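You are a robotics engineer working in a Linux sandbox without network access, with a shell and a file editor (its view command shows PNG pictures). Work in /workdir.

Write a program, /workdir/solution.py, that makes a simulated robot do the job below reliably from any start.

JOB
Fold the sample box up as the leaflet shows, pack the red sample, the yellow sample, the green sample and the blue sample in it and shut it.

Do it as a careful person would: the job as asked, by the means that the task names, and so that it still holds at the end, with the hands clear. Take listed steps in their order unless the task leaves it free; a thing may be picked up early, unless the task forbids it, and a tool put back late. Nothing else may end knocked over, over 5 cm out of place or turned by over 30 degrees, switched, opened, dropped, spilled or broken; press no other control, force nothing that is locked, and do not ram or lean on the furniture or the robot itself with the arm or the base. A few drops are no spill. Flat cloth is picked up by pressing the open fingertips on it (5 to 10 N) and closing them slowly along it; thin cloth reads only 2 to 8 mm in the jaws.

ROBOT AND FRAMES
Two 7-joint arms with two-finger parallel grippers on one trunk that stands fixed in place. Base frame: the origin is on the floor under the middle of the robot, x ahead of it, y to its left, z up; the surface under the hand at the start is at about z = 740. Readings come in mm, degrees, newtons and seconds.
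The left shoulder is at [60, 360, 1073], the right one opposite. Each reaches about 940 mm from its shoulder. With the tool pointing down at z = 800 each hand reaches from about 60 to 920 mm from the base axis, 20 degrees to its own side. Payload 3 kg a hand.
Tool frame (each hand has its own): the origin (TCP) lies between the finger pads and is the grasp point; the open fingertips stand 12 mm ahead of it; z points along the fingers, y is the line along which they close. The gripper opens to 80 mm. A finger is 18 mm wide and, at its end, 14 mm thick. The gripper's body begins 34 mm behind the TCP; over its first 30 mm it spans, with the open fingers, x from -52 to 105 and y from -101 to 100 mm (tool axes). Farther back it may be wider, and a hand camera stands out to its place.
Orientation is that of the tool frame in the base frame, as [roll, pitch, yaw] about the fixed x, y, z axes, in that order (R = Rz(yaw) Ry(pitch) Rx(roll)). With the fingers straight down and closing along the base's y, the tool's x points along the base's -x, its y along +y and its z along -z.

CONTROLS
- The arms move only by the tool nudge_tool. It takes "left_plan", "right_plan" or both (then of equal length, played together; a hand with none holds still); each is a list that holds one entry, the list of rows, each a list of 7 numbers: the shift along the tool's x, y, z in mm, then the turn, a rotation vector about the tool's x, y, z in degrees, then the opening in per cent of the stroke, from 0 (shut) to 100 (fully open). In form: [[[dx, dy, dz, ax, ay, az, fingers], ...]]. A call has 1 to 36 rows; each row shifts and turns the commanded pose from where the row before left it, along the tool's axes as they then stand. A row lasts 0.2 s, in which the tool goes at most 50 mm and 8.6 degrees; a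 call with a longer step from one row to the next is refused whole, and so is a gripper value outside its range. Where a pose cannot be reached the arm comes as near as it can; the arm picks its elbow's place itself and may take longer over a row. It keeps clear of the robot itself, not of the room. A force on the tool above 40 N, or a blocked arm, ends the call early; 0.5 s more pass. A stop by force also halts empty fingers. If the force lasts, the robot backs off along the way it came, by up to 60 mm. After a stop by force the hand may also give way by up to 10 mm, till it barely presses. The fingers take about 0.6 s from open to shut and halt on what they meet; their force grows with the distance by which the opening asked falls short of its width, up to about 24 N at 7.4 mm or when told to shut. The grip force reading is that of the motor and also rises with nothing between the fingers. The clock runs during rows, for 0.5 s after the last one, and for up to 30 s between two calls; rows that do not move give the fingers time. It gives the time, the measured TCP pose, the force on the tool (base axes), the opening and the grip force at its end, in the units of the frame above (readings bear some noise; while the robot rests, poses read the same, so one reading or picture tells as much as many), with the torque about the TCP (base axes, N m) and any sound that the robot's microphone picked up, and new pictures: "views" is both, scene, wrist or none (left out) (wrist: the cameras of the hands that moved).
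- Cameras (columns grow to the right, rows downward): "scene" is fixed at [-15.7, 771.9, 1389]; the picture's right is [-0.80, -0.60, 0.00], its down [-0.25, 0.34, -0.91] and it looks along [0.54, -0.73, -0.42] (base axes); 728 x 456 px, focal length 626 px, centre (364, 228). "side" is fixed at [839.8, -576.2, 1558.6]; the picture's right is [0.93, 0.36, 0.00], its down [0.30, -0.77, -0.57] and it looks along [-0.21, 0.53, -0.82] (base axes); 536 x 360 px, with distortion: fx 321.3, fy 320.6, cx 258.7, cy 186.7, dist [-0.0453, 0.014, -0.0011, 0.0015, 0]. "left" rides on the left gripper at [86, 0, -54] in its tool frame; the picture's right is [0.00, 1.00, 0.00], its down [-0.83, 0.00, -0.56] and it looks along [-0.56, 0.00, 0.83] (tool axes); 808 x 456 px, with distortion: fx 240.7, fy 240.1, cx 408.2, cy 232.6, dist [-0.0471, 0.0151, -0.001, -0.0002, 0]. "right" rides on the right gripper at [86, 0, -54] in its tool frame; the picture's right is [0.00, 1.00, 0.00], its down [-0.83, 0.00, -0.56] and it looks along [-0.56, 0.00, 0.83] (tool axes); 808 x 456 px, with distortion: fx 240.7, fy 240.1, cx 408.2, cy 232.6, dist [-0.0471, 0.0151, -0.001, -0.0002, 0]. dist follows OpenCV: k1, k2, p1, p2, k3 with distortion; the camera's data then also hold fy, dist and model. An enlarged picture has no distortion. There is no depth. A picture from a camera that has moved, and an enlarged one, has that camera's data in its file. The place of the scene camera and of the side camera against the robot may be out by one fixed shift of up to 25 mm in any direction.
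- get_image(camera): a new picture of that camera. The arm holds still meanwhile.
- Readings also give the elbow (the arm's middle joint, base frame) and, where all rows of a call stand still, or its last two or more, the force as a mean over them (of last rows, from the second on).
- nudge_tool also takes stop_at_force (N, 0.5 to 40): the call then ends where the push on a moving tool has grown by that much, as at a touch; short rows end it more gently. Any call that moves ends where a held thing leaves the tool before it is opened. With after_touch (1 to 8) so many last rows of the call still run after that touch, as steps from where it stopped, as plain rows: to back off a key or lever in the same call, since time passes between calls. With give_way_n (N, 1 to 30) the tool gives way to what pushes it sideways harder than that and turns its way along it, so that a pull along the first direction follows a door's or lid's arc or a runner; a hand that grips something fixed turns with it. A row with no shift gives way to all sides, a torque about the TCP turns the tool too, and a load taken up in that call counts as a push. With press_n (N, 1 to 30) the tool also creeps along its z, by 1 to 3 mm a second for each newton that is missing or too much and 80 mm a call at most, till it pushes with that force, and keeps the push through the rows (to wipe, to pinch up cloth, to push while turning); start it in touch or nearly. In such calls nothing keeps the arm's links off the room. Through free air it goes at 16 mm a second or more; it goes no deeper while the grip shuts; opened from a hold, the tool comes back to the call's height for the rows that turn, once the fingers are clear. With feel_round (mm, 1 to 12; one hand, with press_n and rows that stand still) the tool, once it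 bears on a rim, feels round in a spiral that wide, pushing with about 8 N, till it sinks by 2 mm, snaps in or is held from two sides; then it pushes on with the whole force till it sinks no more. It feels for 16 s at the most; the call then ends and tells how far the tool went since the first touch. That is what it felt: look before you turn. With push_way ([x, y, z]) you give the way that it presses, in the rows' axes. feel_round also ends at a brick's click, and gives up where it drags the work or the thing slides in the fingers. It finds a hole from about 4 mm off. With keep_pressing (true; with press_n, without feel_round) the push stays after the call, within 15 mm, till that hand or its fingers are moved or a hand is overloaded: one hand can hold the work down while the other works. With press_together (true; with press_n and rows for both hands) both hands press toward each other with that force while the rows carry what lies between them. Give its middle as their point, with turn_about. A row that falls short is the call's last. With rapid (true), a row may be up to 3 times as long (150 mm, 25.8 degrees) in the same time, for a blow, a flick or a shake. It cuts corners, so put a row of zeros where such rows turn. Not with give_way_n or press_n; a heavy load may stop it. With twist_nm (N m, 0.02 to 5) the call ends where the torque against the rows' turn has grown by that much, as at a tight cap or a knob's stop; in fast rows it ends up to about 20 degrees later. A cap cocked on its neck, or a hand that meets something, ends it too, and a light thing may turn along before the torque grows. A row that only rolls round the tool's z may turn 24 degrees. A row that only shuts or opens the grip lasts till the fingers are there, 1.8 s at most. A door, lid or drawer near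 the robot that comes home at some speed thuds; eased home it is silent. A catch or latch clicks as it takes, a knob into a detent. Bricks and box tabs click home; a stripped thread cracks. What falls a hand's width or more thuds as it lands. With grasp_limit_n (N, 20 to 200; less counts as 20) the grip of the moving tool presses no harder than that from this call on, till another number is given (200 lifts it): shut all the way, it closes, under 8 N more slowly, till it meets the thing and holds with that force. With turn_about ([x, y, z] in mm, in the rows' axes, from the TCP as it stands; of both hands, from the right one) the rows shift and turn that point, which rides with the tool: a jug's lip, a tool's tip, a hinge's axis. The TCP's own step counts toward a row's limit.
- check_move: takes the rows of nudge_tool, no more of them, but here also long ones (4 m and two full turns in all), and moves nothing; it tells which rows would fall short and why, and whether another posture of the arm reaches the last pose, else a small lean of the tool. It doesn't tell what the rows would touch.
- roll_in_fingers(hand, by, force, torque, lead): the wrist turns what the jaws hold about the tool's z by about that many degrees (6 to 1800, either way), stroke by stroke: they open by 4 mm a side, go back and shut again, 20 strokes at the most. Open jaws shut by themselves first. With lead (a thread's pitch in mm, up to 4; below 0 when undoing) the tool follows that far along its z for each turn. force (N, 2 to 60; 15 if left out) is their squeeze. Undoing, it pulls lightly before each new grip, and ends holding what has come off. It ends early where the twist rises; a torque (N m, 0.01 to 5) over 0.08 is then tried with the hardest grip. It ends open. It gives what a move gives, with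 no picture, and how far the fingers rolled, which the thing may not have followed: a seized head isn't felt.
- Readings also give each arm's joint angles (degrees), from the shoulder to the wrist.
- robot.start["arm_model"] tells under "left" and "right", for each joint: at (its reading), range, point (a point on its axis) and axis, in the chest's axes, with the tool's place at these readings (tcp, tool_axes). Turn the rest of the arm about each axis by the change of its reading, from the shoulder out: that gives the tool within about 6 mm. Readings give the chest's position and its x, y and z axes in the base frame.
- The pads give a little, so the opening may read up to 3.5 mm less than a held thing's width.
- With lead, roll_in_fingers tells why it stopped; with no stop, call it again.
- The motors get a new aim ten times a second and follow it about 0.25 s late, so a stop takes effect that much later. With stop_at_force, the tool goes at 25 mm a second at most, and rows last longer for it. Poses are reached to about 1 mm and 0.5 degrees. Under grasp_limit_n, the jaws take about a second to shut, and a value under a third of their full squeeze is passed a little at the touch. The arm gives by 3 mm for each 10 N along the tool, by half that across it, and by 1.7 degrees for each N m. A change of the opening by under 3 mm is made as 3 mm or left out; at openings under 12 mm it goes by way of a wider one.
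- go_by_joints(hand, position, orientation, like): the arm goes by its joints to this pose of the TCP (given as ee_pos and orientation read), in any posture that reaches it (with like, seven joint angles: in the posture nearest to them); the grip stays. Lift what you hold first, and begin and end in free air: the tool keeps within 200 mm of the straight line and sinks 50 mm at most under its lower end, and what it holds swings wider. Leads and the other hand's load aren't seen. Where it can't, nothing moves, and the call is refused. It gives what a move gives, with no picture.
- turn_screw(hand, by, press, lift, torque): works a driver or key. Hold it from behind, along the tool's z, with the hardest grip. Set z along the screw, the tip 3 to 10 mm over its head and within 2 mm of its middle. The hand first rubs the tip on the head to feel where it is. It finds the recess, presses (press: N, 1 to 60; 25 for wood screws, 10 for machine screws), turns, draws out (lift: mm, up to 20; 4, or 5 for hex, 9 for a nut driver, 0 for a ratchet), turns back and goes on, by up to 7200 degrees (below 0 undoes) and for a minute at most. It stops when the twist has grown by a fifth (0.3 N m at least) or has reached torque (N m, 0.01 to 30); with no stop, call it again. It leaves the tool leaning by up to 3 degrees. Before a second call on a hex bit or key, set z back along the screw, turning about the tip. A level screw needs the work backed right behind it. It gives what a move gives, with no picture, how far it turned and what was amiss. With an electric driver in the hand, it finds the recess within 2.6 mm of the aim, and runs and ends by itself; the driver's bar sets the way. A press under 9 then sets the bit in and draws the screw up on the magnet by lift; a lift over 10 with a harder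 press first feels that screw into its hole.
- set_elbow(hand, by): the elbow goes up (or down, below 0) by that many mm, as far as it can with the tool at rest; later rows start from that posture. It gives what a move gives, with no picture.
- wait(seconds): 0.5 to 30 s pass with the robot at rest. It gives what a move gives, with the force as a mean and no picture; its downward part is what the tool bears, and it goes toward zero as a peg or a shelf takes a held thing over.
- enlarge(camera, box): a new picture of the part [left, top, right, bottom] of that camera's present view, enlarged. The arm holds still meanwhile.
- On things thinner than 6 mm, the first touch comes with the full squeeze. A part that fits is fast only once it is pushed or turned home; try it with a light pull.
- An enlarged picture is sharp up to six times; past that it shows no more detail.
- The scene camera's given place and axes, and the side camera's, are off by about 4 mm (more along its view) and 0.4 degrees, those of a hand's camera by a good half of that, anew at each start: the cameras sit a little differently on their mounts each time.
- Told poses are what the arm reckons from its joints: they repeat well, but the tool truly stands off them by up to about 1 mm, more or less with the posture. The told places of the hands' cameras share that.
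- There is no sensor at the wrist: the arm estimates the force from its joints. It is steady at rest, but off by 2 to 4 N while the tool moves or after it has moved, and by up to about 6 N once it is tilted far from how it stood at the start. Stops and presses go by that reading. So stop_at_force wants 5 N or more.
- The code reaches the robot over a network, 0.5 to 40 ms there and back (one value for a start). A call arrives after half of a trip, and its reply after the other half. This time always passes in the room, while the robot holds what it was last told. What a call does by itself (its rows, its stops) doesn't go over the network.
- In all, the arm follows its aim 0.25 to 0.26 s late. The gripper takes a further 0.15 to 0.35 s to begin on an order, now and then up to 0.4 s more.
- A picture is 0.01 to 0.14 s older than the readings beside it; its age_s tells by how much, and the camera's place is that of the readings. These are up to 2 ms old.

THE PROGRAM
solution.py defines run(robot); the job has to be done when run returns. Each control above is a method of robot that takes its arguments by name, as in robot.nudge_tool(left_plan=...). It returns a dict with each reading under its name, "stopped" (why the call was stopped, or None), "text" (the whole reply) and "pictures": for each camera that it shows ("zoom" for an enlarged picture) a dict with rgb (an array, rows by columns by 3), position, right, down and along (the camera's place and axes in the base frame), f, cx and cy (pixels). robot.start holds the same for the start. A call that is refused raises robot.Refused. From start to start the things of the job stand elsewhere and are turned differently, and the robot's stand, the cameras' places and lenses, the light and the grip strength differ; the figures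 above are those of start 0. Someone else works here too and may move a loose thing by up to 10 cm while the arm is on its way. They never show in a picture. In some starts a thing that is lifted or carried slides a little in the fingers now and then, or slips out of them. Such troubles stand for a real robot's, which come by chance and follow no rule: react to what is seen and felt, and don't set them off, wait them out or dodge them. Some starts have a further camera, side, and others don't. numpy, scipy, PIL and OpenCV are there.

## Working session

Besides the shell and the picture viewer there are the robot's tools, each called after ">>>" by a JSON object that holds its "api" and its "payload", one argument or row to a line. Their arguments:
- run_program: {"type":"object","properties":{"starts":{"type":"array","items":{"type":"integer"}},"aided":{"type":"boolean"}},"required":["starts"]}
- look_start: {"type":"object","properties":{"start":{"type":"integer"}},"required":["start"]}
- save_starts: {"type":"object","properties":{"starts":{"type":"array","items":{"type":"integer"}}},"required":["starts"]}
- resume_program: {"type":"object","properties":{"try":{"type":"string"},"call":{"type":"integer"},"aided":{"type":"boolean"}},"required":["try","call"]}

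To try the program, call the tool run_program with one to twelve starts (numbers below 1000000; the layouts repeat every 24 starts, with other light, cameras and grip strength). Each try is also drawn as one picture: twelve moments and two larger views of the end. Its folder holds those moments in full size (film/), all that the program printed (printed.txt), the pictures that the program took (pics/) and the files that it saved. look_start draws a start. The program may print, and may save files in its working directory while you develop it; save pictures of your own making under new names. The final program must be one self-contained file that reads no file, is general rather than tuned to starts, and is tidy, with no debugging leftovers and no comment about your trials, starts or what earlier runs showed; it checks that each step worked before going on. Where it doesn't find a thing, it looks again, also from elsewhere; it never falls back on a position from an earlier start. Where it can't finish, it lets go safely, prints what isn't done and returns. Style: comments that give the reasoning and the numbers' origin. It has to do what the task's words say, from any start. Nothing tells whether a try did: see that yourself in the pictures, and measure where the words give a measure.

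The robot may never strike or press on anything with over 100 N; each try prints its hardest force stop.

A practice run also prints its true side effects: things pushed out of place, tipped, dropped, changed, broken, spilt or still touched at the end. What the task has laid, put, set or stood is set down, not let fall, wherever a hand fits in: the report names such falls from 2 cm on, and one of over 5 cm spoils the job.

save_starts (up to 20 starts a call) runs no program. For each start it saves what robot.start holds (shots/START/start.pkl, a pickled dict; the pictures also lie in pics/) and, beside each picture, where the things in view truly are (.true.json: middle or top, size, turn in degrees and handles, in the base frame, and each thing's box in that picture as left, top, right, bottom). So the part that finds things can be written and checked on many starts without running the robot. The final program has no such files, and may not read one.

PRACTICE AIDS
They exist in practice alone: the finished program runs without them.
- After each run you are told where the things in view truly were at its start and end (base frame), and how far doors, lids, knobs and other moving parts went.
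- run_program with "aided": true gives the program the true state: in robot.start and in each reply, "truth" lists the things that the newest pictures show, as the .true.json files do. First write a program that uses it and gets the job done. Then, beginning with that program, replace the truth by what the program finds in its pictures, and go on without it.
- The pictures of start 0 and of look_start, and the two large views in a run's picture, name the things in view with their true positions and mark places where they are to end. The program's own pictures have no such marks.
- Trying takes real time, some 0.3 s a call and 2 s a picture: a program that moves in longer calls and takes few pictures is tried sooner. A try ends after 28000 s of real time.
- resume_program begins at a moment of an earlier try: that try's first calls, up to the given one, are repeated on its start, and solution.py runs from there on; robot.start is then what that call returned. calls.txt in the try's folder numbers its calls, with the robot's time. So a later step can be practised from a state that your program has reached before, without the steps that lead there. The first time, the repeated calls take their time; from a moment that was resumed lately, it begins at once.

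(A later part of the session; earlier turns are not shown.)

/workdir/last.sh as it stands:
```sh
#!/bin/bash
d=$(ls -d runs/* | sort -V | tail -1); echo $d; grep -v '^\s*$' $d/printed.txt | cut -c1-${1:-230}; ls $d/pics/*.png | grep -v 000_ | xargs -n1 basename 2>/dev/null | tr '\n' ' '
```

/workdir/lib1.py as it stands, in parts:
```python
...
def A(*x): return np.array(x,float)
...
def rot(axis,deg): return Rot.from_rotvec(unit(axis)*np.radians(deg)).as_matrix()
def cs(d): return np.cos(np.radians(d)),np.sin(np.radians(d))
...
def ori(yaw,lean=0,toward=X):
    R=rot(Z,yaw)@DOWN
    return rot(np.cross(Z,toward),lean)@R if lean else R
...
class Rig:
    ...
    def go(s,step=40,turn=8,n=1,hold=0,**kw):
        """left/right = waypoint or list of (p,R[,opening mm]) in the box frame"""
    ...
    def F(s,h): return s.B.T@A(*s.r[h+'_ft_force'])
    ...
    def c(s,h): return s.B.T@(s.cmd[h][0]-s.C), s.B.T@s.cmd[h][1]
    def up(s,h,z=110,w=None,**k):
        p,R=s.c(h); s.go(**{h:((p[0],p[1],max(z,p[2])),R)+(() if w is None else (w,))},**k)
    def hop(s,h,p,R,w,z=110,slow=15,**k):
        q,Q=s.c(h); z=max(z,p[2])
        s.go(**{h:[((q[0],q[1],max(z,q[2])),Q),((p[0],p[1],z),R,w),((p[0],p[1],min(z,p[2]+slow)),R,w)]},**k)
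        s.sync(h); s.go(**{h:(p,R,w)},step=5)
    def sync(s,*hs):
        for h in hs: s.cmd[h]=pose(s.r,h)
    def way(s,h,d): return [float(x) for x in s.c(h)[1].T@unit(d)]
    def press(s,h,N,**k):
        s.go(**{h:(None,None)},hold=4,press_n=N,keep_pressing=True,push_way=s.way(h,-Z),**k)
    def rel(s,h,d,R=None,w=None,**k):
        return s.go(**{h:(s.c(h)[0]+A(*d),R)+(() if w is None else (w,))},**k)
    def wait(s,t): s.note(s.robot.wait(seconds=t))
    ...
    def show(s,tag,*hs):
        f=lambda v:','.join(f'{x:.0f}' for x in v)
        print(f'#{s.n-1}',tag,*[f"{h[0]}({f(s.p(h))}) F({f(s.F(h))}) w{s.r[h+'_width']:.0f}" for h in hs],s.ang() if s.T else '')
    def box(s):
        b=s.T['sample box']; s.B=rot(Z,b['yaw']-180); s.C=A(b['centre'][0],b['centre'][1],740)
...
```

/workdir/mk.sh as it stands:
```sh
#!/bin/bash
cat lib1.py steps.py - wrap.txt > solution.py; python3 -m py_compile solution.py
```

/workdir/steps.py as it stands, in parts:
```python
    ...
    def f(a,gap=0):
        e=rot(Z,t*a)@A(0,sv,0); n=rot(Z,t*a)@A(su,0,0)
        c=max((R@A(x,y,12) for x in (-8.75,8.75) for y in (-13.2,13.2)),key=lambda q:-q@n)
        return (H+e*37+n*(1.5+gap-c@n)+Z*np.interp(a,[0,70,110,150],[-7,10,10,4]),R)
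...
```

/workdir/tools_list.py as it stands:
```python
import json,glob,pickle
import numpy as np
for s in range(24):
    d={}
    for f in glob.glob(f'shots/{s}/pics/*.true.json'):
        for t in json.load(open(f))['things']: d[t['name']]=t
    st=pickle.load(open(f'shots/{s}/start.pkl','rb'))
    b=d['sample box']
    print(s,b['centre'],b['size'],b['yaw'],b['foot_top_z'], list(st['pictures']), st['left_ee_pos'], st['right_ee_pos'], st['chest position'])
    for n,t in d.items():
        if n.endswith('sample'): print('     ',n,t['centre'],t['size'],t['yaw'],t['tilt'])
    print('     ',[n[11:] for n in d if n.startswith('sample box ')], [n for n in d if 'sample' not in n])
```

View /workdir/start0/pics/000_scene.png

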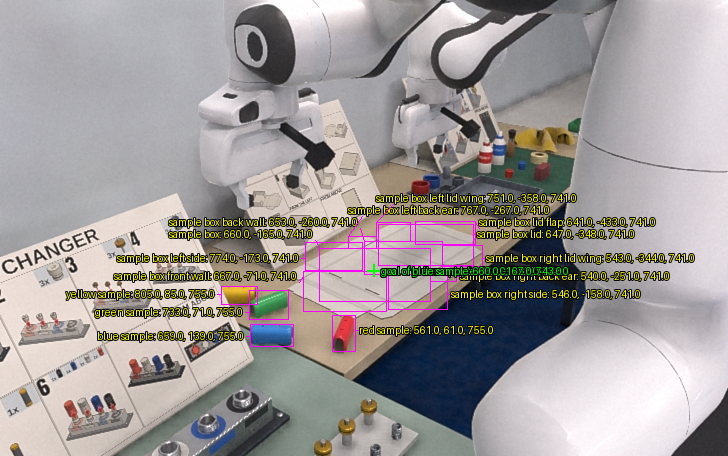

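View /workdir/runs/028_start0/film.png

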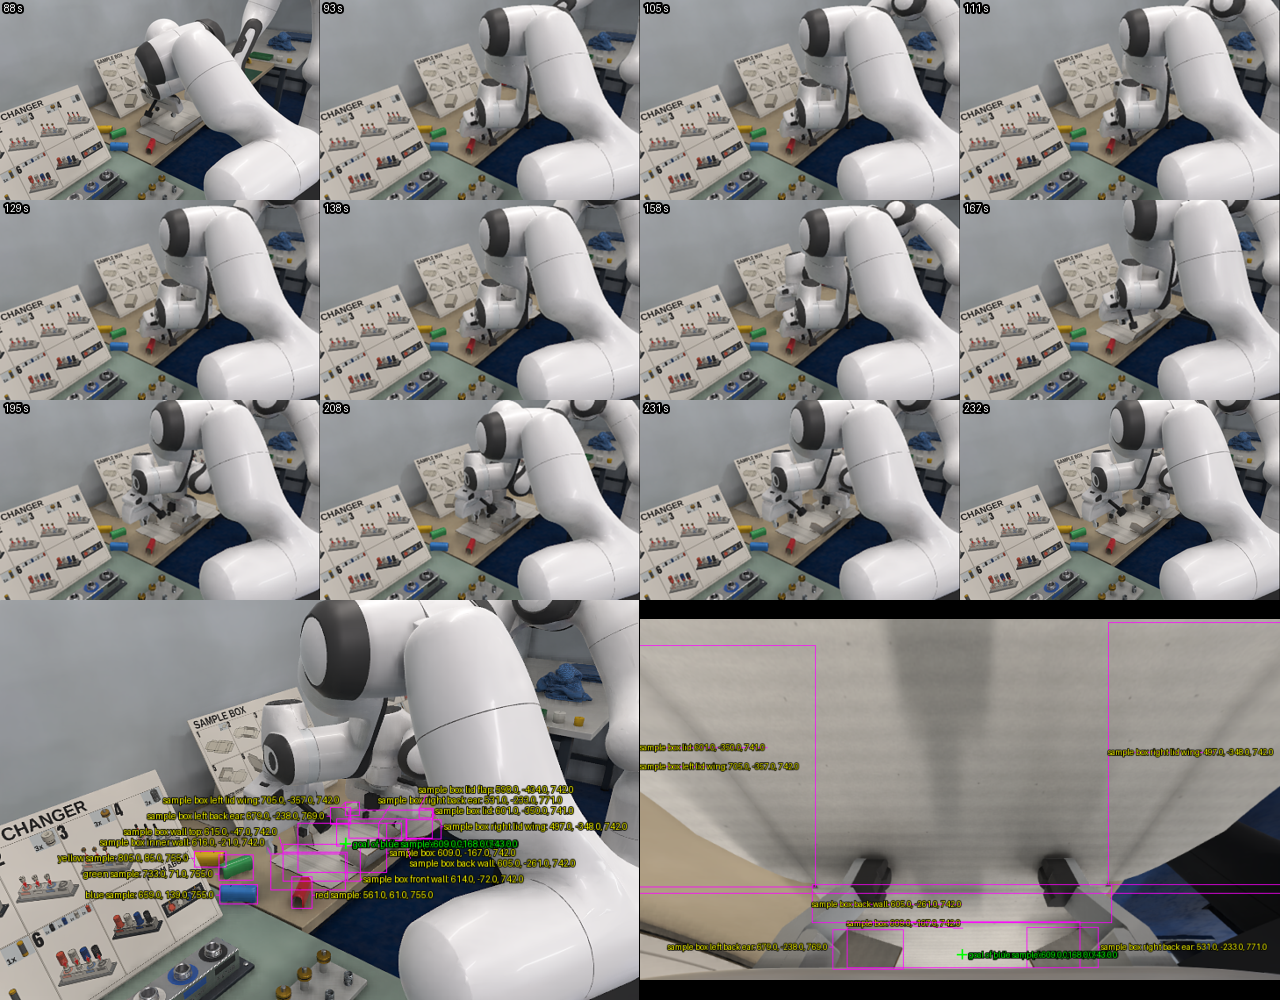

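```bash
cd /workdir; python3 tools_list.py | head -40 | cut -c1-220
```

```text
0 [660.0, -165.0, 741.0] [183.0, 143.0, 3.0] 176.0 [740.0, 743.0] ['scene', 'right', 'left', 'side'] [575.0, 200.8, 1064.0] [604.7, -264.5, 988.6] [-0.0, 0.1, 1073.1]
      red sample [561.0, 61.0, 755.0] [72.0, 25.0, 31.0] 115.0 0
      yellow sample [805.0, 85.0, 755.0] [72.0, 25.0, 31.0] 39.0 0
      green sample [733.0, 71.0, 755.0] [72.0, 25.0, 31.0] -105.0 0
      blue sample [659.0, 139.0, 755.0] [72.0, 25.0, 31.0] -146.0 0
      ['inside', 'back wall', 'right back ear', 'lid', 'right lid wing', 'right side', 'left back ear', 'lid flap', 'left lid wing', 'left side', 'front wall'] []
1 [636.0, -224.0, 741.0] [183.0, 143.0, 3.0] -170.0 [740.0, 743.0] ['scene', 'right', 'left', 'side'] [622.0, 253.4, 1079.9] [458.7, -307.7, 1000.4] [-0.0, -0.1, 1073.1]
      red sample [534.0, 48.0, 755.0] [72.0, 25.0, 31.0] -109.0 0
      yellow sample [719.0, 43.0, 755.0] [72.0, 25.0, 31.0] -178.0 0
      green sample [640.0, 13.0, 755.0] [72.0, 25.0, 31.0] 117.0 0
      blue sample [730.0, 108.0, 755.0] [72.0, 25.0, 31.0] -12.0 0
      ['inside', 'right back ear', 'right side', 'right lid wing', 'right front ear', 'back wall', 'lid', 'front wall', 'wall top', 'inner wall'] ['leaflet']
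2 [629.0, -302.0, 741.0] [183.0, 143.0, 3.0] -164.0 [740.0, 743.0] ['scene', 'right', 'left', 'side'] [589.2, 36.6, 990.9] [483.6, -388.0, 994.5] [0.1, -0.0, 1073.0]
      red sample [556.0, 10.0, 755.0] [72.0, 25.0, 31.0] -87.0 0
      yellow sample [594.0, -89.0, 755.0] [72.0, 25.0, 31.0] 4.0 0
      green sample [769.0, -119.0, 755.0] [72.0, 25.0, 31.0] 101.0 0
      blue sample [848.0, -84.0, 755.0] [72.0, 25.0, 31.0] 35.0 0
      ['inside', 'right side', 'right back ear', 'right front ear', 'right lid wing', 'back wall', 'inner wall', 'front wall', 'lid'] ['piston needle']
3 [643.0, -192.0, 741.0] [183.0, 143.0, 3.0] 156.0 [740.0, 743.0] ['scene', 'right', 'left', 'side'] [649.1, 204.5, 994.5] [540.0, -309.9, 1079.9] [0.3, -0.1, 1072.9]
      red sample [565.0, -1.0, 755.0] [72.0, 25.0, 31.0] -180.0 0
      yellow sample [761.0, 11.0, 755.0] [72.0, 25.0, 31.0] 35.0 0
      green sample [755.0, 111.0, 755.0] [72.0, 25.0, 31.0] 13.0 0
      blue sample [595.0, 72.0, 755.0] [72.0, 25.0, 31.0] 128.0 0
      ['inside', 'lid', 'right lid wing', 'back wall', 'right back ear', 'lid flap', 'inner wall'] ['leaflet', 'piston needle']
4 [725.0, -115.0, 741.0] [183.0, 143.0, 3.0] -167.0 [740.0, 743.0] ['scene', 'right', 'left', 'side'] [554.3, 361.6, 1011.7] [663.9, -195.7, 1015.1] [0.1, 0.1, 1073.0]
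      red sample [603.0, 107.0, 755.0] [72.0, 25.0, 31.0] -53.0 0
      yellow sample [762.0, 138.0, 755.0] [72.0, 25.0, 31.0] -68.0 0
      green sample [630.0, 212.0, 755.0] [72.0, 25.0, 31.0] 126.0 0
      blue sample [922.0, 167.0, 755.0] [72.0, 25.0, 31.0] -140.0 0
      ['inside', 'right back ear', 'right side', 'back wall', 'right lid wing', 'lid'] ['piston needle', 'blue bonnet', 'needle stand']
5 [679.0, -192.0, 741.0] [183.0, 143.0, 3.0] -170.0 [740.0, 743.0] ['scene', 'right', 'left', 'side'] [533.4, 223.5, 1077.4] [534.2, -246.9, 1018.8] [-0.1, 0.1, 1073.1]
      red sample [829.0, -5.0, 755.0] [72.0, 25.0, 31.0] -24.0 0
      yellow sample [731.0, 60.0, 755.0] [72.0, 25.0, 31.0] 165.0 0
      green sample [731.0, 161.0, 755.0] [72.0, 25.0, 31.0] -9.0 0
      blue sample [842.0, 92.0, 755.0] [72.0, 25.0, 31.0] -96.0 0
      ['inside', 'right side', 'right back ear', 'right front ear', 'right lid wing', 'back wall', 'front wall'] ['piston needle', 'valve spring']
6 [663.0, -309.0, 741.0] [183.0, 143.0, 3.0] 165.0 [740.0, 743.0] ['scene', 'right', 'left', 'side'] [409.3, 32.1, 1077.7] [447.4, -294.2, 1014.0] [0.0, 0.1, 1073.0]
      red sample [542.0, 30.0, 755.0] [72.0, 25.0, 31.0] -165.0 0
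      yellow sample [631.0, 20.0, 755.0] [72.0, 25.0, 31.0] -38.0 0
      green sample [535.0, -83.0, 755.0] [72.0, 25.0, 31.0] -81.0 0
```

```bash
cd /workdir
./mk.sh <<'E'
def run(robot):
    g=Rig(robot)
    g.up('right',100); g.hop('left',(0,220,90),ori(0),0); g.hop('right',(0,-5,18),ori(90),80); g.press('right',22); g.show('hold','right'); g.box()
    R=ori(0); f=lambda dv,z:((50,71.5+dv+13.2,z+12.0),R)
    g.hop('left',*f(104,0),0,z=60); g.show('down','left')
    k=dict(press_n=12,push_way=g.way('left',-Y),keep_pressing=True,views='wrist')
    g.go(left=(None,None),hold=6,**k); g.show('push','left')
    a0=0
    for a1 in (6,12,20,30,40,50):
        p=g.c('left')[0]
        g.go(left=[(p+97*A(0,cs(a)[0]-cs(a0)[0],cs(a)[1]-cs(a0)[1]),None) for a in range(a0+2,a1+1,2)],hold=2,**k); g.show(f'arc{a1}','left','right'); a0=a1
    g.wait(4)
    p=g.c('left')[0]
    g.go(left=[(p+A(0,15,5),None),(p+A(0,50,5),None)],step=10,views='wrist'); g.show('off','left'); g.sync('left')
E
```

```text
(no output)
```

>>> {"api": "resume_program", "payload": {
  "try": "runs/026_start0",
  "call": 75,
  "aided": true
}}

```text
start 0: the program ran to its end; ended at 219 s after 17 calls; force stops 0; side effects: sample box is still touched; picture: runs/029_start0/film.png
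truly, at the start (base frame, mm): sample box middle [660.0, -165.0, 741.0], turned 176.0 degrees; red sample middle [561.0, 61.0, 755.0], turned 115.0 degrees; sample box inside top [660.0, -167.0, 743.0], turned 176.0 degrees; yellow sample middle [805.0, 85.0, 755.0], turned 39.0 degrees; green sample middle [733.0, 71.0, 755.0], turned -105.0 degrees; blue sample middle [659.0, 139.0, 755.0], turned -146.0 degrees; sample box back wall middle [653.0, -260.0, 741.0], turned to -0.0 degrees (shut 90.0, open 0.0); sample box right back ear middle [540.0, -251.0, 741.0], turned to 0.0 degrees (shut 90.0, open 0.0); sample box lid middle [647.0, -348.0, 741.0], turned to 0.0 degrees (shut 90.0, open 0.0); sample box right lid wing middle [543.0, -344.0, 741.0], turned to 0.0 degrees (shut 90.0, open 0.0); sample box right side middle [546.0, -158.0, 741.0], turned to 0.0 degrees (shut 90.0, open 0.0); sample box left back ear middle [767.0, -267.0, 741.0], turned to 0.0 degrees (shut 90.0, open 0.0); sample box lid flap middle [641.0, -433.0, 741.0], turned to 0.0 degrees (shut 90.0, open 0.0); sample box left lid wing middle [751.0, -358.0, 741.0], turned to 0.0 degrees (shut 90.0, open 0.0); sample box left side middle [774.0, -173.0, 741.0], turned to 0.0 degrees (shut 90.0, open 0.0); sample box front wall middle [667.0, -71.0, 741.0], turned to -0.0 degrees (shut 90.0, open 0.0)
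truly, at the end (base frame, mm): sample box middle [611.0, -168.0, 741.0], turned 177.0 degrees; red sample middle [561.0, 61.0, 755.0], turned 115.0 degrees; sample box inside top [610.0, -170.0, 743.0], turned 177.0 degrees; yellow sample middle [805.0, 85.0, 755.0], turned 39.0 degrees; green sample middle [733.0, 71.0, 755.0], turned -105.0 degrees; blue sample middle [659.0, 139.0, 755.0], turned -146.0 degrees; sample box inner wall middle [618.0, -28.0, 766.0], turned to 0.0 degrees (shut 90.0, open 0.0); sample box back wall middle [606.0, -262.0, 741.0], turned to 0.0 degrees (shut 90.0, open 0.0); sample box left back ear middle [679.0, -240.0, 769.0], turned to 89.1 degrees (shut 90.0, open 0.0); sample box left side middle [707.0, -173.0, 763.0], turned to 76.0 degrees (shut 90.0, open 0.0); sample box right side middle [512.0, -163.0, 763.0], turned to 70.3 degrees (shut 90.0, open 0.0); sample box front wall middle [616.0, -74.0, 746.0], turned to 10.6 degrees (shut 90.0, open 0.0); sample box right back ear middle [532.0, -233.0, 771.0], turned to 87.0 degrees (shut 90.0, open 0.0); sample box left front ear middle [684.0, -101.0, 770.0], turned to 84.0 degrees (shut 90.0, open 0.0); sample box right front ear middle [542.0, -92.0, 772.0], turned to 81.4 degrees (shut 90.0, open 0.0); sample box wall top middle [617.0, -49.0, 752.0], turned to 22.1 degrees (shut 90.0, open 0.0)
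truly, parts that move: sample box back wall turns from 90 (shut) to 0 (open) degrees: -0 at the start, -0 to -0 on the way, 0 at the end; sample box right back ear turns from 90 (shut) to 0 (open) degrees: 0 at the start, 0 to 87 on the way, 87 at the end; sample box lid turns from 90 (shut) to 0 (open) degrees: 0 at the start, 0 to 0 on the way, 0 at the end; sample box right lid wing turns from 90 (shut) to 0 (open) degrees: 0 at the start, 0 to 0 on the way, 0 at the end; sample box right side turns from 90 (shut) to 0 (open) degrees: 0 at the start, 0 to 70.3 on the way, 70.3 at the end; sample box left back ear turns from 90 (shut) to 0 (open) degrees: 0 at the start, 0 to 89.1 on the way, 89.1 at the end; sample box lid flap turns from 90 (shut) to 0 (open) degrees: 0 at the start, 0 to 0 on the way, 0 at the end; sample box left lid wing turns from 90 (shut) to 0 (open) degrees: 0 at the start, 0 to 0 on the way, 0 at the end
```

```bash
cd /workdir; ./last.sh
```

```text
runs/029_start0
#6 hold r(1,-5,15) F(-5,-5,21) w79 NS70 FS76 NFE81 FFE84 NBE87 FBE89 |609,-167,0 y177 t0
#8 down l(50,188,12) F(1,1,1) w0 NS70 FS76 NFE81 FFE84 NBE87 FBE89 |609,-167,0 y177 t0
#9 push l(50,183,12) F(-0,11,2) w0 NS70 FS76 NFE81 FFE84 NBE87 FBE89 |609,-167,0 y177 t0
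#10 arc6 l(51,181,21) F(2,10,-2) w0 r(0,-6,15) F(-5,-6,22) w79 NS70 FS76 NFE81 FFE84 NBE87 FBE89 FW4 WT2 IW1 |610,-167,0 y177 t0
#11 arc12 l(51,179,31) F(2,11,-2) w0 r(0,-5,15) F(-4,-6,22) w79 NS70 FS76 NFE81 FFE84 NBE87 FBE89 FW6 WT6 IW5 |610,-167,0 y177 t0
#12 arc20 l(51,174,45) F(0,10,-0) w0 r(0,-5,15) F(-4,-6,22) w79 NS70 FS76 NFE81 FFE84 NBE87 FBE89 FW10 WT10 IW10 |610,-167,0 y177 t0
#13 arc30 l(51,166,60) F(0,10,1) w0 r(0,-6,15) F(-4,-6,22) w79 NS70 FS76 NFE81 FFE84 NBE87 FBE89 FW16 WT15 IW14 |610,-167,0 y177 t0
#14 arc40 l(51,152,75) F(1,7,2) w0 r(0,-6,15) F(-4,-7,22) w79 NS70 FS76 NFE81 FFE84 NBE87 FBE89 FW23 WT25 IW14 |610,-167,0 y177 t0
#15 arc50 l(51,133,87) F(2,4,2) w0 r(0,-6,15) F(-4,-6,22) w79 NS70 FS76 NFE81 FFE84 NBE87 FBE89 FW30 WT39 IW14 |610,-167,0 y177 t0
#17 off l(51,171,91) F(1,1,-1) w0 NS70 FS76 NFE81 FFE84 NBE87 FBE89 FW11 WT22 |611,-168,0 y177 t0
111_left.png 112_left.png 113_left.png 114_left.png 115_left.png 117_left.png 118_left.png 120_left.png 
```

```bash
cd /workdir
cat >> steps.py <<'E'
def holdat(g,h,u,v,R,w,N=20,z=110):
    low=max(-(R@A(x,y,12))[2] for x in (-7.5,7.5) for y in (-13.2-w/2,13.2+w/2))
    g.hop(h,(u,v,3.3+low+1),R,w,z=z); f0=g.F(h)[2]
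    g.rel(h,(0,0,-1-N/2.8),step=3,hold=1); g.show('hold',h)
E
./mk.sh <<'E'
def run(robot):
    g=Rig(robot); V=dict(views='wrist')
    R=ori(-90,20,Y); f=lambda v,z:((0,v+12,z+14),R,0)
    g.hop('left',*f(180,5),z=100)
    for q in ((150,5),(125,5),(112,10),(103,20),(92,28),(82,32),(72,33),(64,33)):
        g.go(left=f(*q),step=6,**V); g.show(str(q),'left')
    g.wait(8)
    g.go(left=[f(90,35),f(140,45)],step=10,**V); g.show('off','left')
    g.up('right',100); holdat(g,'right',0,-140,ori(90),80); g.box()
    R=ori(0); w=28; f=lambda v,z:((0,v+13.2+w/2,z+12),R,w)
    g.hop('left',*f(145,66),z=100)
    for q in ((110,66),(90,78),(74,84),(62,82),(50,74),(40,63),(35,50),(34,40),(34,30),(34,20),(34,13)):
        g.go(left=f(*q),step=5,**V); g.show(str(q),'left')
    for w in (20,14,0):
        g.go(left=((0,73+2-max(w,13)/2,25),R,w),hold=3,**V); g.show(f'w{w}','left')
    print(g.r['left_gripper_force'])
    g.go(left=(None,None,24)); g.show('open','left'); g.up('left',100,**V); g.show('off','left')
E
```

```text
(no output)
```

>>> {"api": "resume_program", "payload": {
  "try": "runs/029_start0",
  "call": 92,
  "aided": true
}}

```text
start 0: the program ran to its end; ended at 267 s after 28 calls; force stops 0; side effects: sample box inner is still touched; sample box lid is still touched; picture: runs/030_start0/film.png
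truly, at the start (base frame, mm): sample box middle [660.0, -165.0, 741.0], turned 176.0 degrees; red sample middle [561.0, 61.0, 755.0], turned 115.0 degrees; sample box inside top [660.0, -167.0, 743.0], turned 176.0 degrees; yellow sample middle [805.0, 85.0, 755.0], turned 39.0 degrees; green sample middle [733.0, 71.0, 755.0], turned -105.0 degrees; blue sample middle [659.0, 139.0, 755.0], turned -146.0 degrees; sample box back wall middle [653.0, -260.0, 741.0], turned to -0.0 degrees (shut 90.0, open 0.0); sample box right back ear middle [540.0, -251.0, 741.0], turned to 0.0 degrees (shut 90.0, open 0.0); sample box lid middle [647.0, -348.0, 741.0], turned to 0.0 degrees (shut 90.0, open 0.0); sample box right lid wing middle [543.0, -344.0, 741.0], turned to 0.0 degrees (shut 90.0, open 0.0); sample box right side middle [546.0, -158.0, 741.0], turned to 0.0 degrees (shut 90.0, open 0.0); sample box left back ear middle [767.0, -267.0, 741.0], turned to 0.0 degrees (shut 90.0, open 0.0); sample box lid flap middle [641.0, -433.0, 741.0], turned to 0.0 degrees (shut 90.0, open 0.0); sample box left lid wing middle [751.0, -358.0, 741.0], turned to 0.0 degrees (shut 90.0, open 0.0); sample box left side middle [774.0, -173.0, 741.0], turned to 0.0 degrees (shut 90.0, open 0.0); sample box front wall middle [667.0, -71.0, 741.0], turned to -0.0 degrees (shut 90.0, open 0.0)
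truly, at the end (base frame, mm): sample box middle [612.0, -170.0, 741.0], turned 177.0 degrees; red sample middle [561.0, 61.0, 755.0], turned 115.0 degrees; sample box inside top [612.0, -172.0, 743.0], turned 177.0 degrees; yellow sample middle [805.0, 85.0, 755.0], turned 39.0 degrees; green sample middle [733.0, 71.0, 755.0], turned -105.0 degrees; blue sample middle [659.0, 139.0, 755.0], turned -146.0 degrees; sample box wall top middle [615.0, -112.0, 787.0], turned to 53.2 degrees (shut 90.0, open 0.0); sample box inner wall middle [614.0, -137.0, 792.0], turned to 12.3 degrees (shut 90.0, open 0.0); sample box front wall middle [615.0, -104.0, 764.0], turned to 103.7 degrees (shut 90.0, open 0.0); sample box back wall middle [607.0, -264.0, 741.0], turned to -0.0 degrees (shut 90.0, open 0.0); sample box lid middle [602.0, -353.0, 741.0], turned to 0.0 degrees (shut 90.0, open 0.0); sample box right front ear middle [531.0, -121.0, 768.0], turned to 144.8 degrees (shut 90.0, open 0.0); sample box left front ear middle [697.0, -130.0, 768.0], turned to 144.9 degrees (shut 90.0, open 0.0); sample box right back ear middle [533.0, -235.0, 771.0], turned to 87.0 degrees (shut 90.0, open 0.0); sample box left back ear middle [683.0, -243.0, 771.0], turned to 89.1 degrees (shut 90.0, open 0.0); sample box right lid wing middle [498.0, -350.0, 742.0], turned to 0.0 degrees (shut 90.0, open 0.0)
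truly, parts that move: sample box back wall turns from 90 (shut) to 0 (open) degrees: -0 at the start, -0 to 1.9 on the way, -0 at the end; sample box right back ear turns from 90 (shut) to 0 (open) degrees: 0 at the start, 0 to 87 on the way, 87 at the end; sample box lid turns from 90 (shut) to 0 (open) degrees: 0 at the start, 0 to 0.1 on the way, 0 at the end; sample box right lid wing turns from 90 (shut) to 0 (open) degrees: 0 at the start, 0 to 0 on the way, 0 at the end; sample box right side turns from 90 (shut) to 0 (open) degrees: 0 at the start, 0 to 70.3 on the way, 61.5 at the end; sample box left back ear turns from 90 (shut) to 0 (open) degrees: 0 at the start, 0 to 89.1 on the way, 89.1 at the end; sample box lid flap turns from 90 (shut) to 0 (open) degrees: 0 at the start, 0 to 0 on the way, 0 at the end; sample box left lid wing turns from 90 (shut) to 0 (open) degrees: 0 at the start, 0 to 0 on the way, 0 at the end
```

```bash
cd /workdir; ./last.sh
```

```text
runs/030_start0
#3 (150, 5) l(1,162,19) F(-0,4,-1) w0 NS70 FS76 NFE81 FFE84 NBE87 FBE89 FW12 WT22 |611,-168,0 y177 t0
#4 (125, 5) l(1,138,21) F(-1,6,3) w0 NS70 FS76 NFE81 FFE84 NBE87 FBE89 FW11 WT44 IW9 |611,-168,0 y177 t0
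#5 (112, 10) l(1,131,26) F(-5,17,5) w0 NS70 FS76 NFE81 FFE84 NBE87 FBE89 FW14 WT52 IW7 |611,-169,0 y177 t0
#6 (103, 20) l(3,123,38) F(-4,20,9) w0 NS70 FS76 NFE81 FFE84 NBE87 FBE89 FW30 WT44 |612,-171,0 y177 t0
#7 (92, 28) l(3,111,51) F(-7,21,19) w0 NS70 FS76 NFE81 FFE84 NBE87 FBE89 FW52 WT28 IW-6 |612,-171,0 y177 t0
#8 (82, 32) l(3,98,58) F(-5,15,23) w0 NS70 FS76 NFE82 FFE84 NBE87 FBE89 FW72 WT11 IW-10 |612,-171,0 y177 t0
#9 (72, 33) l(3,85,59) F(-2,7,18) w0 NS70 FS76 NFE97 FFE100 NBE87 FBE89 FW93 WT-14 IW-10 |612,-171,0 y177 t0
#10 (64, 33) l(3,76,60) F(-4,7,20) w0 NS69 FS71 NFE124 FFE131 NBE87 FBE89 FW100 WT-19 IW-9 |612,-171,0 y177 t0
#12 off l(-0,151,60) F(-1,1,-1) w0 NS62 FS65 NFE81 FFE84 NBE87 FBE89 FW60 WT-4 IW-1 |612,-170,0 y177 t0
#16 hold r(0,-140,15) F(-7,-1,15) w79 NFE81 FFE84 NBE87 FBE89 FW60 WT-4 IW-1 |611,-170,1 y177 t0
#19 (110, 66) l(1,138,83) F(-4,5,6) w27 NFE81 FFE84 NBE87 FBE89 FW68 WT-1 |612,-170,0 y177 t0
#20 (90, 78) l(0,118,90) F(-0,2,-2) w28 NFE83 FFE84 NBE87 FBE89 FW78 WT3 IW1 |612,-170,1 y177 t0
#21 (74, 84) l(-0,102,96) F(1,2,-1) w28 NFE87 FFE88 NBE87 FBE89 FW86 WT4 IW1 BW2 |612,-170,3 y177 t2
#22 (62, 82) l(0,90,94) F(0,2,0) w28 NFE98 FFE98 NBE87 FBE89 FW94 WT7 IW2 BW1 |612,-170,2 y177 t1
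#23 (50, 74) l(0,78,87) F(-1,2,0) w28 NFE110 FFE112 NBE87 FBE89 FW99 WT18 IW5 |612,-170,0 y177 t0
#24 (40, 63) l(0,67,79) F(-1,1,5) w28 NFE121 FFE122 NBE87 FBE89 FW101 WT33 IW10 |612,-170,0 y177 t0
#25 (35, 50) l(0,59,69) F(-2,-1,9) w28 NFE137 FFE137 NBE87 FBE89 FW103 WT48 IW12 |612,-170,0 y177 t0
#26 (34, 40) l(0,58,65) F(-6,2,17) w28 NFE143 FFE143 NBE87 FBE89 FW104 WT52 IW13 |612,-170,0 y177 t0
ABORT off left 22 2
121_left.png 125_left.png 126_left.png 127_left.png 128_left.png 129_left.png 130_left.png 131_left.png 132_left.png 135_left.png 143_left.png 144_left.png 145_left.png 146_left.png 147_left.png 148_left.png 149_left.png 150_left.png 151_left.png 152_zoom.png 
```

```bash
cd /workdir
cat >> steps.py <<'E'
def iwpt(fw,ph,d,off=1.5):
    wt=min(.75*ph,90); a=np.radians([fw,fw+wt,fw+ph])
    v=71.5+45.5*np.cos(a[0])+6*np.cos(a[1])+d*np.cos(a[2])+off*np.sin(a[2])
    z=1.5+45.5*np.sin(a[0])+6*np.sin(a[1])+d*np.sin(a[2])-off*np.cos(a[2])
    return v,z
E
./mk.sh <<'E'
def run(robot):
    g=Rig(robot); V=dict(views='wrist')
    g.up('left',100); g.up('right',100); holdat(g,'right',0,-125,ori(90),80); g.box()
    R=ori(0); w=34; f=lambda v,z,w=w:((0,v+13.2+w/2,z+12),R,w)
    g.hop('left',*f(170,25),z=100)
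    for fw,ph in ((11,22),(22,45),(30,60),(40,68),(50,72),(60,75),(70,78),(80,80),(86,84),(87,93)):
        if fw+ph<90: v,z=iwpt(fw,ph,43.2); z-=8
        else: v,z=iwpt(fw,ph,35)
        g.go(left=f(v,z),step=5,**V); g.show(f'{fw} {ph}','left')
    for ph in (105,120,135,150,165,178):
        v,z=iwpt(89,ph,np.interp(ph,[93,135,180],[23,27,30])); w=max(74-v,8)
        g.go(left=((0,v+w/2,z+12),R,w),step=5,hold=2,**V); g.show(f'{ph}','left')
    g.go(left=(None,None,0),hold=4,**V); g.show('shut','left')
    print(g.r['left_gripper_force'])
    g.go(left=(None,None,24)); g.show('open','left'); g.up('left',100,**V); g.show('off','left')
E
```

```text
(no output)
```

>>> {"api": "resume_program", "payload": {
  "try": "runs/029_start0",
  "call": 92,
  "aided": true
}}

```text
start 0: the program ran to its end; ended at 244 s after 21 calls; force stops 1, the hardest at 41 N; side effects: sample box inner is still touched; sample box back is still touched; sample box lid is still touched; picture: runs/031_start0/film.png
truly, at the start (base frame, mm): sample box middle [660.0, -165.0, 741.0], turned 176.0 degrees; red sample middle [561.0, 61.0, 755.0], turned 115.0 degrees; sample box inside top [660.0, -167.0, 743.0], turned 176.0 degrees; yellow sample middle [805.0, 85.0, 755.0], turned 39.0 degrees; green sample middle [733.0, 71.0, 755.0], turned -105.0 degrees; blue sample middle [659.0, 139.0, 755.0], turned -146.0 degrees; sample box back wall middle [653.0, -260.0, 741.0], turned to -0.0 degrees (shut 90.0, open 0.0); sample box right back ear middle [540.0, -251.0, 741.0], turned to 0.0 degrees (shut 90.0, open 0.0); sample box lid middle [647.0, -348.0, 741.0], turned to 0.0 degrees (shut 90.0, open 0.0); sample box right lid wing middle [543.0,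 -344.0, 741.0], turned to 0.0 degrees (shut 90.0, open 0.0); sample box right side middle [546.0, -158.0, 741.0], turned to 0.0 degrees (shut 90.0, open 0.0); sample box left back ear middle [767.0, -267.0, 741.0], turned to 0.0 degrees (shut 90.0, open 0.0); sample box lid flap middle [641.0, -433.0, 741.0], turned to 0.0 degrees (shut 90.0, open 0.0); sample box left lid wing middle [751.0, -358.0, 741.0], turned to 0.0 degrees (shut 90.0, open 0.0); sample box left side middle [774.0, -173.0, 741.0], turned to 0.0 degrees (shut 90.0, open 0.0); sample box front wall middle [667.0, -71.0, 741.0], turned to -0.0 degrees (shut 90.0, open 0.0)
truly, at the end (base frame, mm): sample box middle [612.0, -171.0, 741.0], turned 177.0 degrees; red sample middle [561.0, 61.0, 755.0], turned 115.0 degrees; sample box inside top [612.0, -172.0, 743.0], turned 177.0 degrees; yellow sample middle [805.0, 85.0, 755.0], turned 39.0 degrees; green sample middle [733.0, 71.0, 755.0], turned -105.0 degrees; blue sample middle [659.0, 139.0, 755.0], turned -146.0 degrees; sample box wall top middle [616.0, -104.0, 787.0], turned to 72.8 degrees (shut 90.0, open 0.0); sample box inner wall middle [615.0, -129.0, 790.0], turned to 12.4 degrees (shut 90.0, open 0.0); sample box back wall middle [607.0, -265.0, 741.0], turned to 0.0 degrees (shut 90.0, open 0.0); sample box front wall middle [616.0, -100.0, 764.0], turned to 91.2 degrees (shut 90.0, open 0.0); sample box lid middle [602.0, -354.0, 741.0], turned to 0.0 degrees (shut 90.0, open 0.0); sample box left front ear middle [681.0, -114.0, 766.0], turned to 104.7 degrees (shut 90.0, open 0.0); sample box right front ear middle [546.0, -113.0, 766.0], turned to 121.0 degrees (shut 90.0, open 0.0); sample box left back ear middle [676.0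, -243.0, 766.0], turned to 89.1 degrees (shut 90.0, open 0.0); sample box right back ear middle [540.0, -236.0, 766.0], turned to 87.0 degrees (shut 90.0, open 0.0); sample box left side middle [705.0, -176.0, 764.0], turned to 85.8 degrees (shut 90.0, open 0.0)
truly, parts that move: sample box back wall turns from 90 (shut) to 0 (open) degrees: -0 at the start, -0 to 0.1 on the way, 0 at the end; sample box right back ear turns from 90 (shut) to 0 (open) degrees: 0 at the start, 0 to 87 on the way, 87 at the end; sample box lid turns from 90 (shut) to 0 (open) degrees: 0 at the start, 0 to 0 on the way, 0 at the end; sample box right lid wing turns from 90 (shut) to 0 (open) degrees: 0 at the start, 0 to 0.1 on the way, 0.1 at the end; sample box right side turns from 90 (shut) to 0 (open) degrees: 0 at the start, 0 to 70.3 on the way, 70.3 at the end; sample box left back ear turns from 90 (shut) to 0 (open) degrees: 0 at the start, 0 to 89.1 on the way, 89.1 at the end; sample box lid flap turns from 90 (shut) to 0 (open) degrees: 0 at the start, 0 to 0 on the way, 0 at the end; sample box left lid wing turns from 90 (shut) to 0 (open) degrees: 0 at the start, 0 to 0.1 on the way, 0.1 at the end
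```

```bash
cd /workdir; ./last.sh
```

```text
runs/031_start0
#5 hold r(1,-125,15) F(-6,-3,15) w80 FFE84 NBE87 FBE89 FW11 WT22 |611,-168,0 y177 t0
#8 11 22 l(0,190,39) F(-1,3,-1) w34 FFE84 NBE87 FBE89 FW10 WT22 |611,-168,1 y177 t0
#9 22 45 l(0,166,66) F(-1,5,1) w34 FFE84 NBE87 FBE89 FW22 WT38 IW6 |611,-168,1 y177 t0
#10 30 60 l(0,145,77) F(1,5,-1) w34 NFE81 FFE84 NBE87 FBE89 FW30 WT48 IW10 |611,-168,1 y177 t0
#11 40 68 l(0,128,83) F(-2,4,-0) w33 NFE81 FFE84 NBE87 FBE89 FW40 WT55 IW10 |611,-168,1 y177 t0
#12 50 72 l(0,113,84) F(-1,4,1) w34 NFE81 FFE84 NBE87 FBE89 FW50 WT60 IW10 |611,-168,0 y177 t0
#13 60 75 l(0,98,84) F(-0,2,1) w34 NFE81 FFE84 NBE87 FBE89 FW61 WT63 IW10 |611,-168,0 y177 t0
#14 70 78 l(0,84,81) F(0,2,3) w34 NFE92 FFE86 NBE87 FBE89 FW72 WT64 IW10 |611,-168,0 y177 t0
#15 80 80 l(0,72,77) F(-1,3,4) w34 NFE106 FFE100 NBE87 FBE89 FW83 WT64 IW10 |611,-168,0 y177 t0
#16 86 84 l(0,64,71) F(-1,2,5) w34 NFE119 FFE111 NBE87 FBE89 FW90 WT64 IW10 |611,-168,0 y177 t0
#17 87 93 l(0,61,67) F(-1,1,8) w34 FS82 NFE124 FFE115 NBE87 FBE89 FW93 WT66 IW12 |611,-168,0 y177 t0
#18 105 l(1,58,64) F(-6,9,16) w29 FS84 NFE126 FFE116 NBE87 FBE89 FW93 WT68 IW15 |611,-168,0 y177 t0
#19 120 l(1,58,62) F(-10,11,26) w29 FS85 NFE128 FFE116 NBE87 FBE89 FW92 WT70 IW17 |612,-168,0 y177 t0
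#20 STOP l(2,58,63) F(-0,3,3) w31 FS86 NFE121 FFE105 NBE87 FBE89 FW91 WT73 IW12 |612,-171,0 y177 t0
ABORT stopped in row 4 (left hand): the force on the tool passed its limit at 41 N (the readings are from after the stop); the commanded pose is now the measured one
122_left.png 130_left.png 132_left.png 133_left.png 134_left.png 135_left.png 136_left.png 137_left.png 138_left.png 139_left.png 140_left.png 141_left.png 143_left.png 144_left.png 145_zoom.png 
```

```bash
cd /workdir
./mk.sh <<'E'
def run(robot):
    g=Rig(robot); V=dict(views='wrist')
    RR=ori(90,8,-Y); v=-45
    holdat(g,'left',0,45,ori(-90,20,Y),80)
    for s in (1,-1):
        f=lambda du,z:((s*(91.5+du+13.2),v,z+13.4),RR)
        g.hop('right',*f(35,30),0,z=90); g.show('start','right')
        for t in ((30,60) if s==1 else (0,0,0,0)):
            g.go(right=[f(0,34),f(-10,34),f(-18,32),f(-25,27)],step=5,**V); g.show('over','right')
            while t>0: g.wait(30); t-=30; g.show('held','right')
            g.go(right=[f(-10,36),f(10,38),f(25,34)],step=8,**V); g.show('off','right')
E
```

```text
(no output)
```

>>> {"api": "resume_program", "payload": {
  "try": "runs/021_start0",
  "call": 34,
  "aided": true
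}}

```text
start 0: the program ran to its end; ended at 226 s after 22 calls; force stops 0; side effects: sample box is still touched; sample box right side is still touched; picture: runs/032_start0/film.png
truly, at the start (base frame, mm): sample box middle [660.0, -165.0, 741.0], turned 176.0 degrees; red sample middle [561.0, 61.0, 755.0], turned 115.0 degrees; sample box inside top [660.0, -167.0, 743.0], turned 176.0 degrees; yellow sample middle [805.0, 85.0, 755.0], turned 39.0 degrees; green sample middle [733.0, 71.0, 755.0], turned -105.0 degrees; blue sample middle [659.0, 139.0, 755.0], turned -146.0 degrees; sample box back wall middle [653.0, -260.0, 741.0], turned to -0.0 degrees (shut 90.0, open 0.0); sample box right back ear middle [540.0, -251.0, 741.0], turned to 0.0 degrees (shut 90.0, open 0.0); sample box lid middle [647.0, -348.0, 741.0], turned to 0.0 degrees (shut 90.0, open 0.0); sample box right lid wing middle [543.0, -344.0, 741.0], turned to 0.0 degrees (shut 90.0, open 0.0); sample box right side middle [546.0, -158.0, 741.0], turned to 0.0 degrees (shut 90.0, open 0.0); sample box left back ear middle [767.0, -267.0, 741.0], turned to 0.0 degrees (shut 90.0, open 0.0); sample box lid flap middle [641.0, -433.0, 741.0], turned to 0.0 degrees (shut 90.0, open 0.0); sample box left lid wing middle [751.0, -358.0, 741.0], turned to 0.0 degrees (shut 90.0, open 0.0); sample box left side middle [774.0, -173.0, 741.0], turned to 0.0 degrees (shut 90.0, open 0.0); sample box front wall middle [667.0, -71.0, 741.0], turned to -0.0 degrees (shut 90.0, open 0.0)
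truly, at the end (base frame, mm): sample box middle [610.0, -165.0, 741.0], turned 179.0 degrees; red sample middle [561.0, 61.0, 755.0], turned 115.0 degrees; sample box inside top [610.0, -167.0, 743.0], turned 179.0 degrees; yellow sample middle [805.0, 85.0, 755.0], turned 39.0 degrees; green sample middle [733.0, 71.0, 755.0], turned -105.0 degrees; blue sample middle [659.0, 139.0, 755.0], turned -146.0 degrees; sample box front wall middle [612.0, -71.0, 742.0], turned to 0.1 degrees (shut 90.0, open 0.0); sample box right side middle [523.0, -164.0, 764.0], turned to 100.7 degrees (shut 90.0, open 0.0); sample box right back ear middle [521.0, -257.0, 764.0], turned to 0.0 degrees (shut 90.0, open 0.0); sample box wall top middle [612.0, -45.0, 742.0], turned to -0.0 degrees (shut 90.0, open 0.0); sample box right front ear middle [525.0, -67.0, 764.0], turned to 0.7 degrees (shut 90.0, open 0.0); sample box inner wall middle [613.0, -20.0, 742.0], turned to -0.0 degrees (shut 90.0, open 0.0); sample box left side middle [705.0, -167.0, 764.0], turned to 80.5 degrees (shut 90.0, open 0.0); sample box left front ear middle [708.0, -70.0, 764.0], turned to -0.9 degrees (shut 90.0, open 0.0); sample box back wall middle [609.0, -259.0, 741.0], turned to 0.0 degrees (shut 90.0, open 0.0); sample box right lid wing middle [503.0, -349.0, 742.0], turned to 0.0 degrees (shut 90.0, open 0.0)
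truly, parts that move: sample box back wall turns from 90 (shut) to 0 (open) degrees: -0 at the start, -0 to -0 on the way, 0 at the end; sample box right back ear turns from 90 (shut) to 0 (open) degrees: 0 at the start, 0 to 0 on the way, 0 at the end; sample box lid turns from 90 (shut) to 0 (open) degrees: 0 at the start, 0 to 0 on the way, 0 at the end; sample box right lid wing turns from 90 (shut) to 0 (open) degrees: 0 at the start, 0 to 0 on the way, 0 at the end; sample box right side turns from 90 (shut) to 0 (open) degrees: 0 at the start, 0 to 126.4 on the way, 100.7 at the end; sample box left back ear turns from 90 (shut) to 0 (open) degrees: 0 at the start, -0.9 to 0 on the way, -0.9 at the end; sample box lid flap turns from 90 (shut) to 0 (open) degrees: 0 at the start, 0 to 0 on the way, 0 at the end; sample box left lid wing turns from 90 (shut) to 0 (open) degrees: 0 at the start, 0 to 0 on the way, 0 at the end
```

```bash
cd /workdir; ./last.sh | head -40
```

```text
runs/032_start0
#3 hold l(1,45,17) F(-3,3,13) w80 NS74 FS81 NFE1 FFE-1 FBE-1 |606,-168,0 y177 t0
#5 start r(140,-45,43) F(0,-1,-2) w0 NS74 FS81 NFE1 FFE-1 FBE-1 |606,-168,0 y177 t0
#6 over r(84,-46,44) F(11,-2,5) w0 NS74 FS123 NFE1 FFE-1 FBE-1 |605,-168,0 y176 t0
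#7 held r(83,-46,45) F(9,-3,6) w0 NS74 FS123 NFE1 FFE-1 FBE-1 |604,-168,0 y176 t0
#8 off r(129,-45,48) F(1,-2,-1) w0 NS74 FS95 NFE1 FFE-1 FBE-1 |605,-168,0 y176 t0
#9 over r(84,-45,44) F(11,-1,3) w0 NS74 FS123 NFE1 FFE-1 FBE-1 |605,-168,0 y176 t0
#10 held r(83,-46,44) F(9,-3,3) w0 NS74 FS123 NFE1 FFE-1 FBE-1 |604,-168,0 y176 t0
#11 held r(83,-46,44) F(8,-3,4) w0 NS74 FS123 NFE1 FFE-1 FBE-1 |604,-168,0 y176 t0
#12 off r(129,-45,47) F(-0,-3,-0) w0 NS74 FS81 NFE1 FFE-1 FBE-1 |604,-168,0 y176 t0
#14 start r(-139,-45,43) F(-0,-0,-2) w0 NS74 FS81 NFE1 FFE-1 |605,-168,0 y176 t0
#15 over r(-80,-45,41) F(-6,-1,-0) w0 NS126 FS80 NFE1 FFE-1 |610,-165,0 y179 t0
#16 off r(-129,-44,47) F(2,-1,-1) w0 NS101 FS80 NFE1 FFE-1 |610,-165,0 y179 t0
#17 over r(-80,-44,41) F(-4,1,3) w0 NS126 FS80 NFE1 FFE-1 |610,-165,0 y179 t0
#18 off r(-130,-44,47) F(1,-1,-1) w0 NS101 FS80 NFE1 FFE-1 |610,-165,0 y179 t0
#19 over r(-80,-43,41) F(-3,1,2) w0 NS126 FS80 NFE1 FFE-1 |610,-165,0 y179 t0
#20 off r(-129,-44,47) F(-1,-2,0) w0 NS101 FS80 NFE1 FFE-1 |610,-165,0 y179 t0
#21 over r(-80,-43,41) F(-3,0,3) w0 NS126 FS80 NFE1 FFE-1 |610,-165,0 y179 t0
#22 off r(-130,-44,47) F(-0,-1,-1) w0 NS101 FS80 NFE1 FFE-1 |610,-165,0 y179 t0
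055_right.png 058_right.png 059_right.png 064_right.png 067_right.png 068_right.png 070_right.png 071_right.png 072_right.png 073_right.png 074_right.png 076_right.png 
```

```bash
cd /workdir
cat >> steps.py <<'E'
def sidept(th,d=33): c,s=cs(th); return d*c+1.5*s,1.5+d*s-1.5*c
def over(g,s,top=160,v=-45):
    V=dict(views='wrist'); RR=ori(90,8,-Y); f=lambda du,z:((s*(91.5+du+13.2),v,z+13.4),RR)
    g.hop('right',*f(35,30),0,z=90)
    holdat(g,'left',-s*22,45,ori(-90,8,Y),80); g.box()
    g.go(right=[f(*sidept(a)) for a in range(80,131,10)],step=6,**V); g.show('130','right')
    g.go(right=[f(*sidept(a)) for a in np.linspace(135,top,5)],step=4,**V); g.show('over','right')
    g.wait(8); g.show('held','right')
    g.go(right=[f(*sidept(a)) for a in range(150,79,-10)]+[f(25,36),f(25,80)],step=10,**V); g.show('off','right')
    g.up('left',90)
def ear(g,su,sv,h,a0=-40,top=140,hold=8,trace=0):
    H=A(su*91.5,sv*68.5,19); t=su*sv; R=ori(-30*t); V=dict(views='wrist')
    n60=rot(Z,t*60)@A(su,0,0); sy=np.sign(n60@R[:,1])
    def f(a,gap=0):
        e=rot(Z,t*a)@A(0,sv,0); n=rot(Z,t*a)@A(su,0,0)
        c=max((R@A(x,sy*y,0) for x in (-8.75,8.75) for y in (40,53)),key=lambda q:-q@n)
        return (H+e*38+n*(1.5+gap)-c,R)
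    g.box(); g.hop(h,*f(a0,4),80,z=90,slow=20,**V); g.show('at',h)
    if trace:
        for a in (-15,0,15,30,60,90,120,top):
            g.go(**{h:f(a)},step=5,**V); g.show(f'a{a}',h)
    else: g.go(**{h:[f(a) for a in np.linspace(a0,top,18)]},step=10,**V); g.show('turned',h)
    g.wait(hold)
    g.go(**{h:[f(a) for a in np.linspace(top,60,6)]},step=15); g.up(h,90,**V); g.show('off',h)
E
./mk.sh <<'E'
def run(robot):
    g=Rig(robot)
    over(g,1); over(g,-1)
    holdat(g,'left',0,145,ori(-90,8,Y),80)
    ear(g,1,-1,'right',trace=1); ear(g,-1,-1,'right')
    g.up('left',100); holdat(g,'right',0,-150,ori(90),80)
    ear(g,1,1,'left'); ear(g,-1,1,'left')
E
```

```text
(no output)
```

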